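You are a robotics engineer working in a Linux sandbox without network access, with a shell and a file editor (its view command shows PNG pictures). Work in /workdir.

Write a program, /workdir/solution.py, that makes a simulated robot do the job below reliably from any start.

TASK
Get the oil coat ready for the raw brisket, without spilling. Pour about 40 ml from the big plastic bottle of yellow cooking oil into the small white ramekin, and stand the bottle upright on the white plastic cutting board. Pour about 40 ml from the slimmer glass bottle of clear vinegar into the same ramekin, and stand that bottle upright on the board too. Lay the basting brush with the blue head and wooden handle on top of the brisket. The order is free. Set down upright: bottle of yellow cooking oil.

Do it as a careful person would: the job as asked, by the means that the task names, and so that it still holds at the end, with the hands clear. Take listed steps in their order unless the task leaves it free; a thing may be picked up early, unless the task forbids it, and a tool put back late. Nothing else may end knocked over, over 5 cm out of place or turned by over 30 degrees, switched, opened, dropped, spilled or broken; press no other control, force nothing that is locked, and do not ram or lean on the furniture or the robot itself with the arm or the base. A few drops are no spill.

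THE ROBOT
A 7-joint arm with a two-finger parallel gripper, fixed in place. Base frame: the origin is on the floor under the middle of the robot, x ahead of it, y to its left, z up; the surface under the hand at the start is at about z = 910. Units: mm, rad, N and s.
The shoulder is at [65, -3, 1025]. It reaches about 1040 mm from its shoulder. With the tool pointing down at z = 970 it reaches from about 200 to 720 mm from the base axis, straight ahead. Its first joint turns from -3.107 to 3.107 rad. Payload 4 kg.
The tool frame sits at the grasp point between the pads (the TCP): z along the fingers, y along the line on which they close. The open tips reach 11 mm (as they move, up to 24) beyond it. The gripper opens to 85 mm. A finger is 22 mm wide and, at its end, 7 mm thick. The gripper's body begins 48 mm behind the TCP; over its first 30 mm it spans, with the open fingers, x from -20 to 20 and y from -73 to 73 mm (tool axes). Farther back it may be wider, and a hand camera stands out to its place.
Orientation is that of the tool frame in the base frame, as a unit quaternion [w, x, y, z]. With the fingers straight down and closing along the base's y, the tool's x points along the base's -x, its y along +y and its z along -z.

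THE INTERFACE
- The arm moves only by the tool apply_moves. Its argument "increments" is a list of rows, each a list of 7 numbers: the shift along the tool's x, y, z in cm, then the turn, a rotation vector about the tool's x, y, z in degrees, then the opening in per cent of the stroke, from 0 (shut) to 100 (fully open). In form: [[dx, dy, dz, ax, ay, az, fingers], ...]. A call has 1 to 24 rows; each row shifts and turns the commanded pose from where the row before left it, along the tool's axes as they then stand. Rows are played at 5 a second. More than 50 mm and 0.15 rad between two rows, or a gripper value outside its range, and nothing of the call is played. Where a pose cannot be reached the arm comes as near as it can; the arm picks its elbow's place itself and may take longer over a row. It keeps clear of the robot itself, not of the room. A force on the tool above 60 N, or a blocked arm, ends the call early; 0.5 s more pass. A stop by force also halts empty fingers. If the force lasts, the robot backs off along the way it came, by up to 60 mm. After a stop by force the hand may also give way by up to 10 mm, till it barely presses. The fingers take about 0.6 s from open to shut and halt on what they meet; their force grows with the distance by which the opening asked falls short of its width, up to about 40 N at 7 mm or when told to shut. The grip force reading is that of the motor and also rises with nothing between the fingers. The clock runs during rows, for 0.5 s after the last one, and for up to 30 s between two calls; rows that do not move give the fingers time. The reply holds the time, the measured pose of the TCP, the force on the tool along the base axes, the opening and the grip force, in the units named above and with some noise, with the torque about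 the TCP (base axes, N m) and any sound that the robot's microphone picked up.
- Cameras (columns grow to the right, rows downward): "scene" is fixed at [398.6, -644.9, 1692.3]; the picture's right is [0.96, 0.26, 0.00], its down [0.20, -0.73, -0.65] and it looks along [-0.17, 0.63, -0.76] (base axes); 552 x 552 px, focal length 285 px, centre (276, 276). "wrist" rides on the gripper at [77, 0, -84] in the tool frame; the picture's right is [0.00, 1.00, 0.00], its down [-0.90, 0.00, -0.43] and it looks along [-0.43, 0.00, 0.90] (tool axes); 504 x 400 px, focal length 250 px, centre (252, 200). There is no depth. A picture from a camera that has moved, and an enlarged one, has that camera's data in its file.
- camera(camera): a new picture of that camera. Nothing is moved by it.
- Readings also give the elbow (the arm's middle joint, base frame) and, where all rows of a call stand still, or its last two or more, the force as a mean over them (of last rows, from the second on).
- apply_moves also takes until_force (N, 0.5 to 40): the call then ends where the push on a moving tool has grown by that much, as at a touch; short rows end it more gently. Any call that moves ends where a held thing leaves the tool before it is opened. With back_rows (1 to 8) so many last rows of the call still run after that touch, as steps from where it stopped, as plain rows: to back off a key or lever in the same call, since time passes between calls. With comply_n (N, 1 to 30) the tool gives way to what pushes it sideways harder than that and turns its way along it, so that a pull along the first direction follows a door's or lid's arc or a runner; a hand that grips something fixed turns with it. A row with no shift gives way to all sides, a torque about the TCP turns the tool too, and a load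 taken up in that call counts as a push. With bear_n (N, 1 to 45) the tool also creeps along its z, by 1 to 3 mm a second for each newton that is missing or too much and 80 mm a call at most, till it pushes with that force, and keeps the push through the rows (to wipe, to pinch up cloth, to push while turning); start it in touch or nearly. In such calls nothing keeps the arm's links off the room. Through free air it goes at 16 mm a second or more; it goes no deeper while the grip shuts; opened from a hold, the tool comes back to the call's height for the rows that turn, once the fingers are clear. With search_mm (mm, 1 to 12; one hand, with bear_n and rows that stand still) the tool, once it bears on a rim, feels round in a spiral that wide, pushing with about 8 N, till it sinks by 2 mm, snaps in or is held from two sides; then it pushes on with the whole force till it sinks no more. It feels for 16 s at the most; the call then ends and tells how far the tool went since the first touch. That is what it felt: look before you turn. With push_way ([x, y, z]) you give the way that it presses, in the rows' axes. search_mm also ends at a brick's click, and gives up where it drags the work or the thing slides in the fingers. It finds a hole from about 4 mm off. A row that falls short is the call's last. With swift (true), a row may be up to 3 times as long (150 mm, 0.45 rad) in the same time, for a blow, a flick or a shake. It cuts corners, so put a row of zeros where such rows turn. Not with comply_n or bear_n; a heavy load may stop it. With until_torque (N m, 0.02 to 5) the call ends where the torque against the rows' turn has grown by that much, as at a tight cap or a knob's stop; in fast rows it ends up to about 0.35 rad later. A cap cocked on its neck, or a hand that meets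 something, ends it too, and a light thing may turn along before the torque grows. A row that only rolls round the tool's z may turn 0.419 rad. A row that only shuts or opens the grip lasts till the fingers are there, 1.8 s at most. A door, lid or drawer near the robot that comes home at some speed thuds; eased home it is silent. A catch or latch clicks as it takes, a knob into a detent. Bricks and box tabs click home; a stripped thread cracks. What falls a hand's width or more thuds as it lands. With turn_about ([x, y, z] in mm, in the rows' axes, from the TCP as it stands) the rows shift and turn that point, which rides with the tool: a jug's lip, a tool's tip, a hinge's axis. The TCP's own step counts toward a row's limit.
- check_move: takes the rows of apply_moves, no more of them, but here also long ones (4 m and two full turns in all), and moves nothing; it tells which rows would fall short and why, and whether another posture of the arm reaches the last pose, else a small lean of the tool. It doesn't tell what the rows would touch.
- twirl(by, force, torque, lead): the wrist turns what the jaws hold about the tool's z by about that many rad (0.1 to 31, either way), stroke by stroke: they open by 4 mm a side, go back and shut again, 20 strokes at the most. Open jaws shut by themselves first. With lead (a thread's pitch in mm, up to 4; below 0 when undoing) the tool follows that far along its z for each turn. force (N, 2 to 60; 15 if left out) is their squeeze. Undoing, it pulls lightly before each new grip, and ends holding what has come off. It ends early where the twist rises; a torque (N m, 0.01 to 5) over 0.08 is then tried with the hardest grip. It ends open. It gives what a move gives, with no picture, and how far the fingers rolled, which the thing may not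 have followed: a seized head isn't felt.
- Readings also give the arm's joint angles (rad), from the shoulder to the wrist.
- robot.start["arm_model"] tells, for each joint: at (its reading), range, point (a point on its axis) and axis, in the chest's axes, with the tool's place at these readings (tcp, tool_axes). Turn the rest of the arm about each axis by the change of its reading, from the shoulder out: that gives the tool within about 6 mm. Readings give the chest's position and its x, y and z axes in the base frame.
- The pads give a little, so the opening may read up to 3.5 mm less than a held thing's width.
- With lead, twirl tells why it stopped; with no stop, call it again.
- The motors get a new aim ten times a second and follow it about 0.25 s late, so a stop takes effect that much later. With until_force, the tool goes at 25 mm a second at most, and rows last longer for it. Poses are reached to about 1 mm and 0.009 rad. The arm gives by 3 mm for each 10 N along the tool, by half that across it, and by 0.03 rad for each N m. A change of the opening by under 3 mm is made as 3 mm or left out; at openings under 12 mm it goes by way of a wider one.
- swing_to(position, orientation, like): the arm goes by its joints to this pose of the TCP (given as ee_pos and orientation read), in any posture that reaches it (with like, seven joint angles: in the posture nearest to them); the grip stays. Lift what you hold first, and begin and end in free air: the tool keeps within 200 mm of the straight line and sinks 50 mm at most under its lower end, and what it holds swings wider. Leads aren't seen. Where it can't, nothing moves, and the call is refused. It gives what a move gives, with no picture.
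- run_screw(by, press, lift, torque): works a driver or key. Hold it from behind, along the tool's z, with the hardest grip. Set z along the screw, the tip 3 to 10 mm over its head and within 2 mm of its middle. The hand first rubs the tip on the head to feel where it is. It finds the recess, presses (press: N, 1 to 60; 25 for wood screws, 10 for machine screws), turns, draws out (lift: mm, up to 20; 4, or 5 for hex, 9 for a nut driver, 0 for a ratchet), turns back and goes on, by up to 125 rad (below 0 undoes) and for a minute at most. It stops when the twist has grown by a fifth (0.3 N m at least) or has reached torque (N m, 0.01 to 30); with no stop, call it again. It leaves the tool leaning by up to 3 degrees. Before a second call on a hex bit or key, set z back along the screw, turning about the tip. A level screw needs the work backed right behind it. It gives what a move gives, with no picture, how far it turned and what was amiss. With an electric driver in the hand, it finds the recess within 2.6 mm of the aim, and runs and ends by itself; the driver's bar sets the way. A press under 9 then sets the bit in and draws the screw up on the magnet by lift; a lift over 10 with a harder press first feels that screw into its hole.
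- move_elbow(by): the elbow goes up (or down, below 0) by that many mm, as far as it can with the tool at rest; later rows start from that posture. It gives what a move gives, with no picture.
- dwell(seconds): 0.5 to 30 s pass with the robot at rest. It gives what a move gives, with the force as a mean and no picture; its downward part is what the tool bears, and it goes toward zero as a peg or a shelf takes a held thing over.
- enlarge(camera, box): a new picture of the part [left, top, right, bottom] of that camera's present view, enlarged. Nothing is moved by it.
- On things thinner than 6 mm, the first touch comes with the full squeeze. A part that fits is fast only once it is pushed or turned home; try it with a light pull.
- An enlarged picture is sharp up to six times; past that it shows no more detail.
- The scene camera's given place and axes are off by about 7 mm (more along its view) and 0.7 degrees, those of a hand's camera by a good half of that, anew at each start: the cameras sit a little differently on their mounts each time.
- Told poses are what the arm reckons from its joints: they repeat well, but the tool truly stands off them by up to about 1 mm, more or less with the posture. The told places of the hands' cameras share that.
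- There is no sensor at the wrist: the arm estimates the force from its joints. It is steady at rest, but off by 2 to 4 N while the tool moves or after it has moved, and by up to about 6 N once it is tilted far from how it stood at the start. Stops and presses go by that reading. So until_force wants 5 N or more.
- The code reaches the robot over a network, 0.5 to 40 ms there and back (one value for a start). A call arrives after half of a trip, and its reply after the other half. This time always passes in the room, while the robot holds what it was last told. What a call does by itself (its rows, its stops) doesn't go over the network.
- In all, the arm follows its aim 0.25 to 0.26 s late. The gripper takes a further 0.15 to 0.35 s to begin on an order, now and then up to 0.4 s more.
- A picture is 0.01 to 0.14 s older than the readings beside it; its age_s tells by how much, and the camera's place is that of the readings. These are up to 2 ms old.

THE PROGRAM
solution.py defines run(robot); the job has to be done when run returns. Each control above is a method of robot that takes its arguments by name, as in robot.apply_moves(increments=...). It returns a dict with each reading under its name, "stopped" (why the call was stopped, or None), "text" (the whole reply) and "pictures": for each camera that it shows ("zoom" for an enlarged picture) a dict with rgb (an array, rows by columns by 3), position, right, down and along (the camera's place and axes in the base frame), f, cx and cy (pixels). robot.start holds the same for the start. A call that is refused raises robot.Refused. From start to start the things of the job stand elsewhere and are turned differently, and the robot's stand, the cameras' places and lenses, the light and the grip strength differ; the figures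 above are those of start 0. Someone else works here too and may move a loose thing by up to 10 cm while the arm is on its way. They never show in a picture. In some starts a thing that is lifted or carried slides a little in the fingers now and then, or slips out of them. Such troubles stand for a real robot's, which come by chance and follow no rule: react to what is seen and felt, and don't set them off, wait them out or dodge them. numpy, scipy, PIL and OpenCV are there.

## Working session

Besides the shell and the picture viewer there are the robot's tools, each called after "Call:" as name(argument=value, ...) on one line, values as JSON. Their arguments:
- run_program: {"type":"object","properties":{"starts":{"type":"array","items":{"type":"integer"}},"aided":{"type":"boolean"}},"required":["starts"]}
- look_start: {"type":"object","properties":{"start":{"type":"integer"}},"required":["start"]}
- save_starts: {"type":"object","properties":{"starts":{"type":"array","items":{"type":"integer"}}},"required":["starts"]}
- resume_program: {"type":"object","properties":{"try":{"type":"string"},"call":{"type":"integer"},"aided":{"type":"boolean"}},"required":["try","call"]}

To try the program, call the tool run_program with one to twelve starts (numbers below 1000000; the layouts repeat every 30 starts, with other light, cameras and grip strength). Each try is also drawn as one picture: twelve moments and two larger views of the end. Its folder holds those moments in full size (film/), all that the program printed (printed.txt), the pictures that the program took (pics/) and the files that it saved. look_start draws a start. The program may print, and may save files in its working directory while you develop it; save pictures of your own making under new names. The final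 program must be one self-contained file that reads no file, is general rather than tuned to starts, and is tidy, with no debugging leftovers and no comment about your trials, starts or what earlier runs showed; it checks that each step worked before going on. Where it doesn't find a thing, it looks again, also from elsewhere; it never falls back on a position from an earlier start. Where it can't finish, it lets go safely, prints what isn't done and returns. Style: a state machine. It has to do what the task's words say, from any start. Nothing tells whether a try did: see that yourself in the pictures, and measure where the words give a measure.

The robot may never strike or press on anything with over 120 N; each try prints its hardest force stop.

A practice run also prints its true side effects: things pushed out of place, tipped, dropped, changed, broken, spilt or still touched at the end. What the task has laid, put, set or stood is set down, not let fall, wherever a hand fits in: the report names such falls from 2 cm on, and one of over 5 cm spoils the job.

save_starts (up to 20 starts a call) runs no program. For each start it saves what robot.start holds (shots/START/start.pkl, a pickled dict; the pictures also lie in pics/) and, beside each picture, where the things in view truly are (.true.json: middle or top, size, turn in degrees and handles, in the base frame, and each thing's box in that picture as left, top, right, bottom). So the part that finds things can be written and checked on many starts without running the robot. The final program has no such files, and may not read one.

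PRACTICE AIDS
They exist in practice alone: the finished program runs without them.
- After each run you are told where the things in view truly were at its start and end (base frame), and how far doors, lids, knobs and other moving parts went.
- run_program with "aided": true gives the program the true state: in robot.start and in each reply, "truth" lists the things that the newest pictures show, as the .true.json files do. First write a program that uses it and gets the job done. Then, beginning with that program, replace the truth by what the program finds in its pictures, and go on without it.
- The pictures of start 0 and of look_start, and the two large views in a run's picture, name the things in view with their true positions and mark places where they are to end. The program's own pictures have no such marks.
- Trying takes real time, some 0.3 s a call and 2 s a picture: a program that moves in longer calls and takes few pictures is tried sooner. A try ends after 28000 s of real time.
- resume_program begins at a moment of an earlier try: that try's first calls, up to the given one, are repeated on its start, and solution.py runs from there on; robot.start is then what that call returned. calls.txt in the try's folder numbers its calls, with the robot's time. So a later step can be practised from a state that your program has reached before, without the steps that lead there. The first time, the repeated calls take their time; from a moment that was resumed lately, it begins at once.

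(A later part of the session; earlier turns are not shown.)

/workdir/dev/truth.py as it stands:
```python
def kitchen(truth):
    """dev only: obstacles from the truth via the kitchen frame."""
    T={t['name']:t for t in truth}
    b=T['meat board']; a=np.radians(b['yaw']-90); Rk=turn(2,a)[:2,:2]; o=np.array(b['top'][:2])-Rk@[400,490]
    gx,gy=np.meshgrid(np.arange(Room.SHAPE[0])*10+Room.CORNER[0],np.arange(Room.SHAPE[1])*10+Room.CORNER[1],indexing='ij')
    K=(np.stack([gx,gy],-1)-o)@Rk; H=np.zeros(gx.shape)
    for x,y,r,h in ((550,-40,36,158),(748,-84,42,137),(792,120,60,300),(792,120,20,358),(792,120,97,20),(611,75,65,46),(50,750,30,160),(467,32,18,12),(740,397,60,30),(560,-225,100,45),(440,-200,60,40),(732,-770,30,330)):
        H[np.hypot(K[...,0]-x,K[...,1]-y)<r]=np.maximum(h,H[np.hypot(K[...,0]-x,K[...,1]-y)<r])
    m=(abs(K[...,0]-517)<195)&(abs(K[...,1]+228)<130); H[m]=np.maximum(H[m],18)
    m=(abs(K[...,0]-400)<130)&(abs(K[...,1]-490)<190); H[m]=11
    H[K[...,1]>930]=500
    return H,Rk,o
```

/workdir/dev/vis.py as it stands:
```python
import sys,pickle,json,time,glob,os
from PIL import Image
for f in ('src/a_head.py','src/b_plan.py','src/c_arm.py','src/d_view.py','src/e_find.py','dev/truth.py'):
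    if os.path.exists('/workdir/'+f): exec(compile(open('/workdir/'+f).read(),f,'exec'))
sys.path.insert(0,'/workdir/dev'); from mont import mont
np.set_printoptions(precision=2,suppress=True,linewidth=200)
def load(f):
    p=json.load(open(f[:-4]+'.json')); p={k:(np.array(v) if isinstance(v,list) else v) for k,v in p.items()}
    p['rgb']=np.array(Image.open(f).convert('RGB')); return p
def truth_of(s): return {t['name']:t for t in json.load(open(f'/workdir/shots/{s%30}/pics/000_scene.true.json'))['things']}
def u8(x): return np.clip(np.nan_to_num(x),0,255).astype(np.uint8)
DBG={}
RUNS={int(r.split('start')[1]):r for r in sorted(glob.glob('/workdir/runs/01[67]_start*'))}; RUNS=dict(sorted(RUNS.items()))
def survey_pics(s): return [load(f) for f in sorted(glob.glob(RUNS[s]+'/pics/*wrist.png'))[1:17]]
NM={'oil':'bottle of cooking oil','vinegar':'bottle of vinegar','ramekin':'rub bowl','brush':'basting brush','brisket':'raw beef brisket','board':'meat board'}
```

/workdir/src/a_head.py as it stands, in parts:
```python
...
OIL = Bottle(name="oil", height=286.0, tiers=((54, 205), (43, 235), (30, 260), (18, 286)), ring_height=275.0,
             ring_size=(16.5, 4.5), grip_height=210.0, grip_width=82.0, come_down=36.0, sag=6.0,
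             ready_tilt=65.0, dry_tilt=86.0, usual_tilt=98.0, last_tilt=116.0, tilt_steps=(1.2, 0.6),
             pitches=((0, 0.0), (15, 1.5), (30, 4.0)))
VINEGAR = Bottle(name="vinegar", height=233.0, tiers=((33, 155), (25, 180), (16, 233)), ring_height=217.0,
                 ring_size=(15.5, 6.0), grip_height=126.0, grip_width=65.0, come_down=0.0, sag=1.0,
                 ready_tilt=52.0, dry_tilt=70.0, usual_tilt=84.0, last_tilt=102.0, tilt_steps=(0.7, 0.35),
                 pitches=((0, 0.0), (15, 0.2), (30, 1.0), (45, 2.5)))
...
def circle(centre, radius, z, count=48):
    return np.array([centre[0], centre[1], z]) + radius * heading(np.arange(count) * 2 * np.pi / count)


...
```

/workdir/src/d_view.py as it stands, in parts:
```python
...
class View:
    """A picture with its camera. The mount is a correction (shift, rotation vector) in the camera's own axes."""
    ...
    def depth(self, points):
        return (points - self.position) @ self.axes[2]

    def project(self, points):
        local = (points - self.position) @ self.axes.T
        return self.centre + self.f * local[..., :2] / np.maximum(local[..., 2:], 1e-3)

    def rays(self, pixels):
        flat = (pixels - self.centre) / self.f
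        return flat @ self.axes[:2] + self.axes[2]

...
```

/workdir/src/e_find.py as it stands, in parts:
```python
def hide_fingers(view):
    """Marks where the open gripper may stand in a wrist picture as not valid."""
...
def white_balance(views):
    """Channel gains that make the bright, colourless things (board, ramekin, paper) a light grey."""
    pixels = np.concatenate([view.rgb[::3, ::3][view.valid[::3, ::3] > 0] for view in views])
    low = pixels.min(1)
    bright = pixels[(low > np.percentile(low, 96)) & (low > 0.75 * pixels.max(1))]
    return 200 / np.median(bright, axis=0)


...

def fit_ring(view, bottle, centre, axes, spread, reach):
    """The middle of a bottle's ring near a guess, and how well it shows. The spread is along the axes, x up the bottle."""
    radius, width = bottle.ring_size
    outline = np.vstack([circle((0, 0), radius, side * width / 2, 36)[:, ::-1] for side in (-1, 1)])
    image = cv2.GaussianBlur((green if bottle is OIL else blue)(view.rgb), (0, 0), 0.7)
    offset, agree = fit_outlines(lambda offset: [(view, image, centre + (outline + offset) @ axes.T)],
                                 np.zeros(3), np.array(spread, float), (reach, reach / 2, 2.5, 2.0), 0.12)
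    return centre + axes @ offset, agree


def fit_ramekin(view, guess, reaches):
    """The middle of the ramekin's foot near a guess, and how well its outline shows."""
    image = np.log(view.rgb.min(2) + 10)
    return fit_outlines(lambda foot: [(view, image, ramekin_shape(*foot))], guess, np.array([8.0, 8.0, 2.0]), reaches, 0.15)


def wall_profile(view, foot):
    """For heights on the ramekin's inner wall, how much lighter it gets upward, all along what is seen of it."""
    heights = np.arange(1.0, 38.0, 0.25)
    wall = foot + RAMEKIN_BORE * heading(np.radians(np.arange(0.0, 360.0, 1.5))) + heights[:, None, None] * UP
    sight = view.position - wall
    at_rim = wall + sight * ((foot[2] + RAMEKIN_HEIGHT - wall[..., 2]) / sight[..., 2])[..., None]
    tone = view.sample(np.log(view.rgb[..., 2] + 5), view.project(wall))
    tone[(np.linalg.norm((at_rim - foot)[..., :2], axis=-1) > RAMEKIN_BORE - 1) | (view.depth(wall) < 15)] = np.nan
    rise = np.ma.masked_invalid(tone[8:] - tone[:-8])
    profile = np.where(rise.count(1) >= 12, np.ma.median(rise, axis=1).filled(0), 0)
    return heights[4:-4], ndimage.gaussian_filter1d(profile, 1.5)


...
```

View /workdir/dev/m.png

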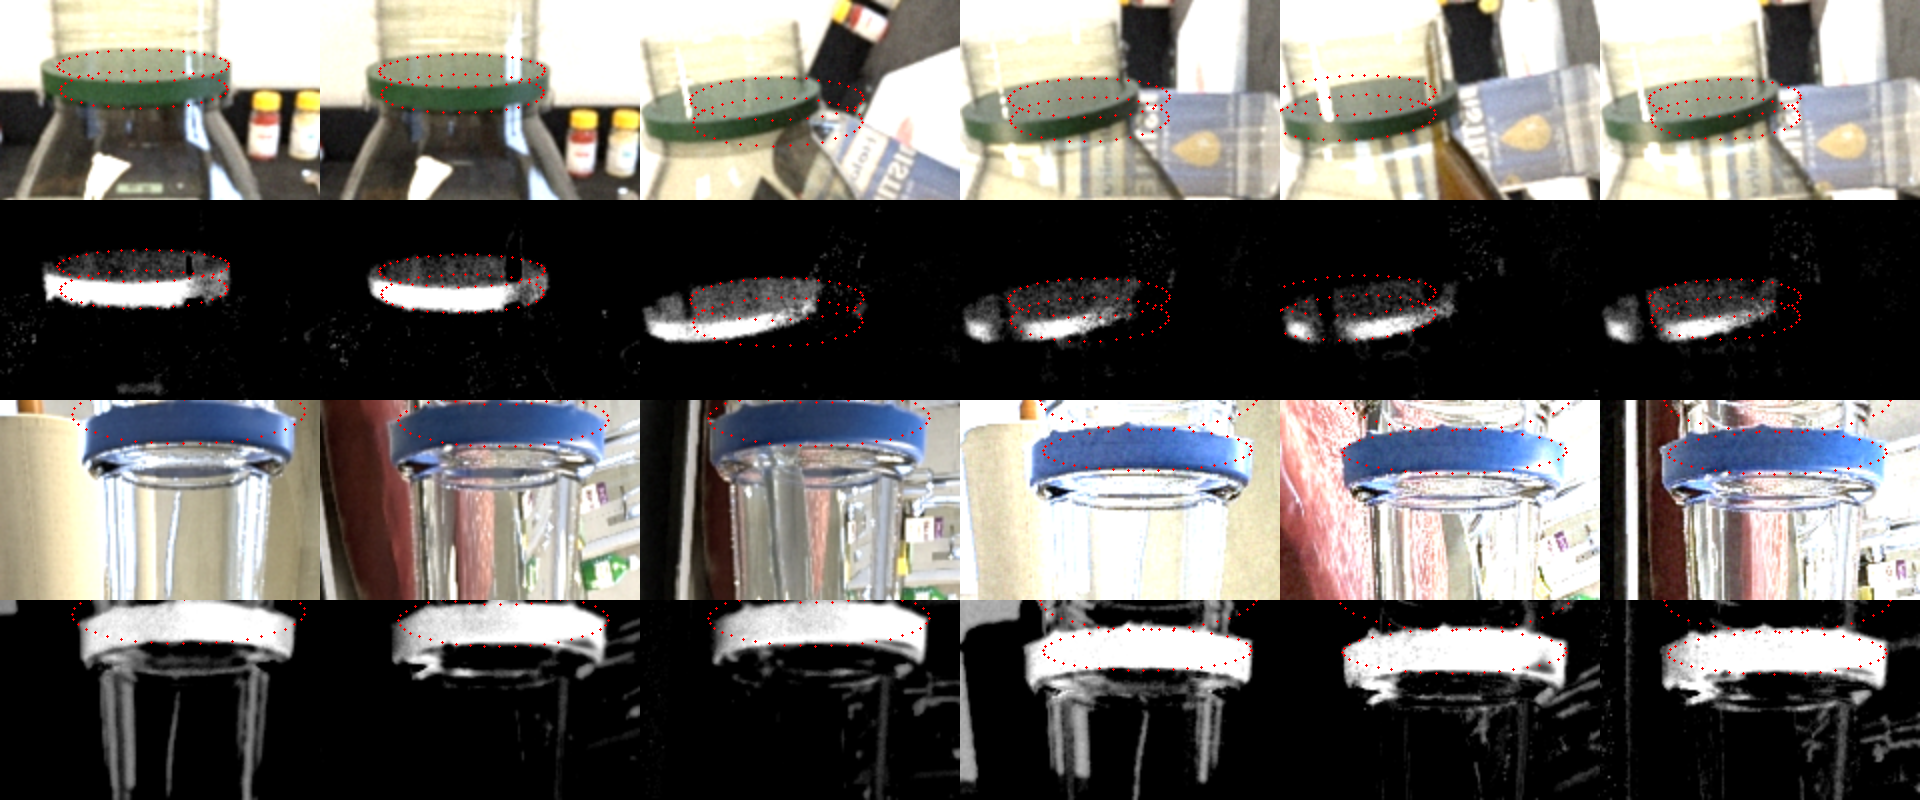

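```bash
cd /workdir; python3 - <<'E'
s=open('src/e_find.py').read()
a=s.index("def fit_ring"); b=s.index("def fit_ramekin")
s=s[:a]+'''def find_ring(view, bottle, centre, axes, normal, reach):
    """The middle of a bottle's ring on a plane through its expected place, or None. The axes have x up the bottle."""
    radius, width = bottle.ring_size
    outline = np.vstack([circle((0, 0), radius, side * width / 2, 24)[:, ::-1] for side in (-1, 1)])
    middle, scale = view.project(centre), view.f / view.depth(centre)
    half = int(1.8 * radius * scale)
    inside = np.zeros((2 * half + 1, 2 * half + 1), np.uint8)
    corners = view.project(centre + outline @ axes.T) - middle + half
    cv2.fillConvexPoly(inside, cv2.convexHull(np.int32(16 * corners)), 1, shift=4)
    around = cv2.dilate(inside, None, iterations=int(4 * scale)) - inside
    scores = cv2.filter2D((green if bottle is OIL else blue)(view.rgb), -1, (1.0 * inside - around) / inside.sum(),
                          borderType=cv2.BORDER_CONSTANT)
    pixels = np.moveaxis(np.indices(scores.shape)[::-1], 0, -1) + 0.5
    scores[np.linalg.norm(pixels - middle, axis=-1) > reach * scale] = 0
    if scores.max() < 0.12:
        return None
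    near = np.linalg.norm(pixels - pixels.reshape(-1, 2)[scores.argmax()], axis=-1) < 6 * scale
    weights = np.maximum(scores - 0.85 * scores.max(), 0) * near
    ray = view.rays(np.tensordot(weights, pixels) / weights.sum())
    DBG['ring']=scores.max()
    return view.position + ray * ((centre - view.position) @ normal) / (ray @ normal)


'''+s[b:]
s=s.replace("heights = np.arange(1.0, 38.0, 0.25)","heights = np.arange(1.0, 33.0, 0.25)")
open('src/e_find.py','w').write(s)
s=open('src/a_head.py').read()
s=s.replace("ring_size=(15.5, 6.0)","ring_size=(15.5, 7.0)")
open('src/a_head.py','w').write(s)
E
cat > dev/t11.py <<'E'
exec(open('dev/vis.py').read())
for run,s,b,gh in (('014_start9',9,OIL,209),('014_start3',3,VINEGAR,122),('013_start18',18,VINEGAR,125)):
    fs=sorted(glob.glob(f'runs/{run}/pics/*wrist.png')); bal=white_balance([hide_fingers(View(load(fs[0])))])
    for i in (1,2,3,4,5,6,10,12,-1):
        v=View(load(fs[i]),balance=bal); t0=time.process_time()
        CA=np.array([[0,1,0],[-0.9,0,-0.43],[-0.43,0,0.9]]); CA=CA/np.linalg.norm(CA,axis=1)[:,None]
        R=v.axes.T@CA; tcp=v.position-R@[77,0,-84]
        c0=tcp+R@[b.ring_height-gh,0,0] if i!=1 else np.r_[truth_of(s)[NM[b.name]]['centre'][:2],910+b.ring_height]
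        c=find_ring(v,b,c0,R,R[:,2],30); print(run,i,None if c is None else R.T@(c-c0),DBG['ring'],time.process_time()-t0)
E
python3 dev/t11.py
```

```text
014_start9 1 [-6.75 -4.62 -0.  ] 0.46364886 0.03774778500000009
014_start9 2 [-6.43 -4.82 -0.  ] 0.42804408 0.02441233499999995
014_start9 3 [-7.29 -4.36  0.  ] 0.4107181 0.024812359000000006
014_start9 4 [-7.18 -4.44  0.  ] 0.38868582 0.023590421999999944
014_start9 5 [-11.67 -13.12  -0.  ] 0.34905797 0.026764493000000056
014_start9 6 [-11.94 -13.67   0.  ] 0.22893481 0.024048429000000038
014_start9 10 [-12.25 -13.53  -0.  ] 0.20384748 0.02521542500000007
014_start9 12 [-12.31 -13.47  -0.  ] 0.20815675 0.024949462000000033
014_start9 -1 [-12.04 -13.6    0.  ] 0.22826806 0.02352685100000007
014_start3 1 [-4.05  4.01  0.  ] 0.37169614 0.022006791000000026
014_start3 2 [-5.22  3.23 -0.  ] 0.34347287 0.032056091000000064
014_start3 3 [-5.29  1.84  0.  ] 0.3454284 0.028454599000000025
014_start3 4 [-5.27  2.01 -0.  ] 0.34682712 0.028848186999999914
014_start3 5 [-4.33  1.6  -0.  ] 0.30867398 0.027529049000000194
014_start3 6 [-4.76  2.77 -0.  ] 0.31488758 0.025378695000000118
014_start3 10 [-4.85  2.71 -0.  ] 0.31463623 0.027319091000000073
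014_start3 12 [-4.92  2.82  0.  ] 0.31206718 0.016795773999999986
014_start3 -1 [-4.71  2.73  0.  ] 0.32778054 0.01786738599999982
013_start18 1 [-4.07  1.36 -0.  ] 0.4234819 0.017306239999999917
013_start18 2 [-3.    2.28 -0.  ] 0.45008457 0.019056199999999857
013_start18 3 [-3.11  1.57  0.  ] 0.43675542 0.016726827999999916
013_start18 4 [-2.89  1.64 -0.  ] 0.4198984 0.018593099000000057
013_start18 5 [-3.82  1.62  0.  ] 0.40115416 0.017022689000000035
013_start18 6 [-4.3   1.88  0.  ] 0.42685744 0.019004285000000065
013_start18 10 [-4.21  1.78 -0.  ] 0.4304736 0.018403170000000024
013_start18 12 [-4.2   1.88  0.  ] 0.43994707 0.018698713999999894
013_start18 -1 [-4.08  1.82  0.  ] 0.42457214 0.019023932000000077
```

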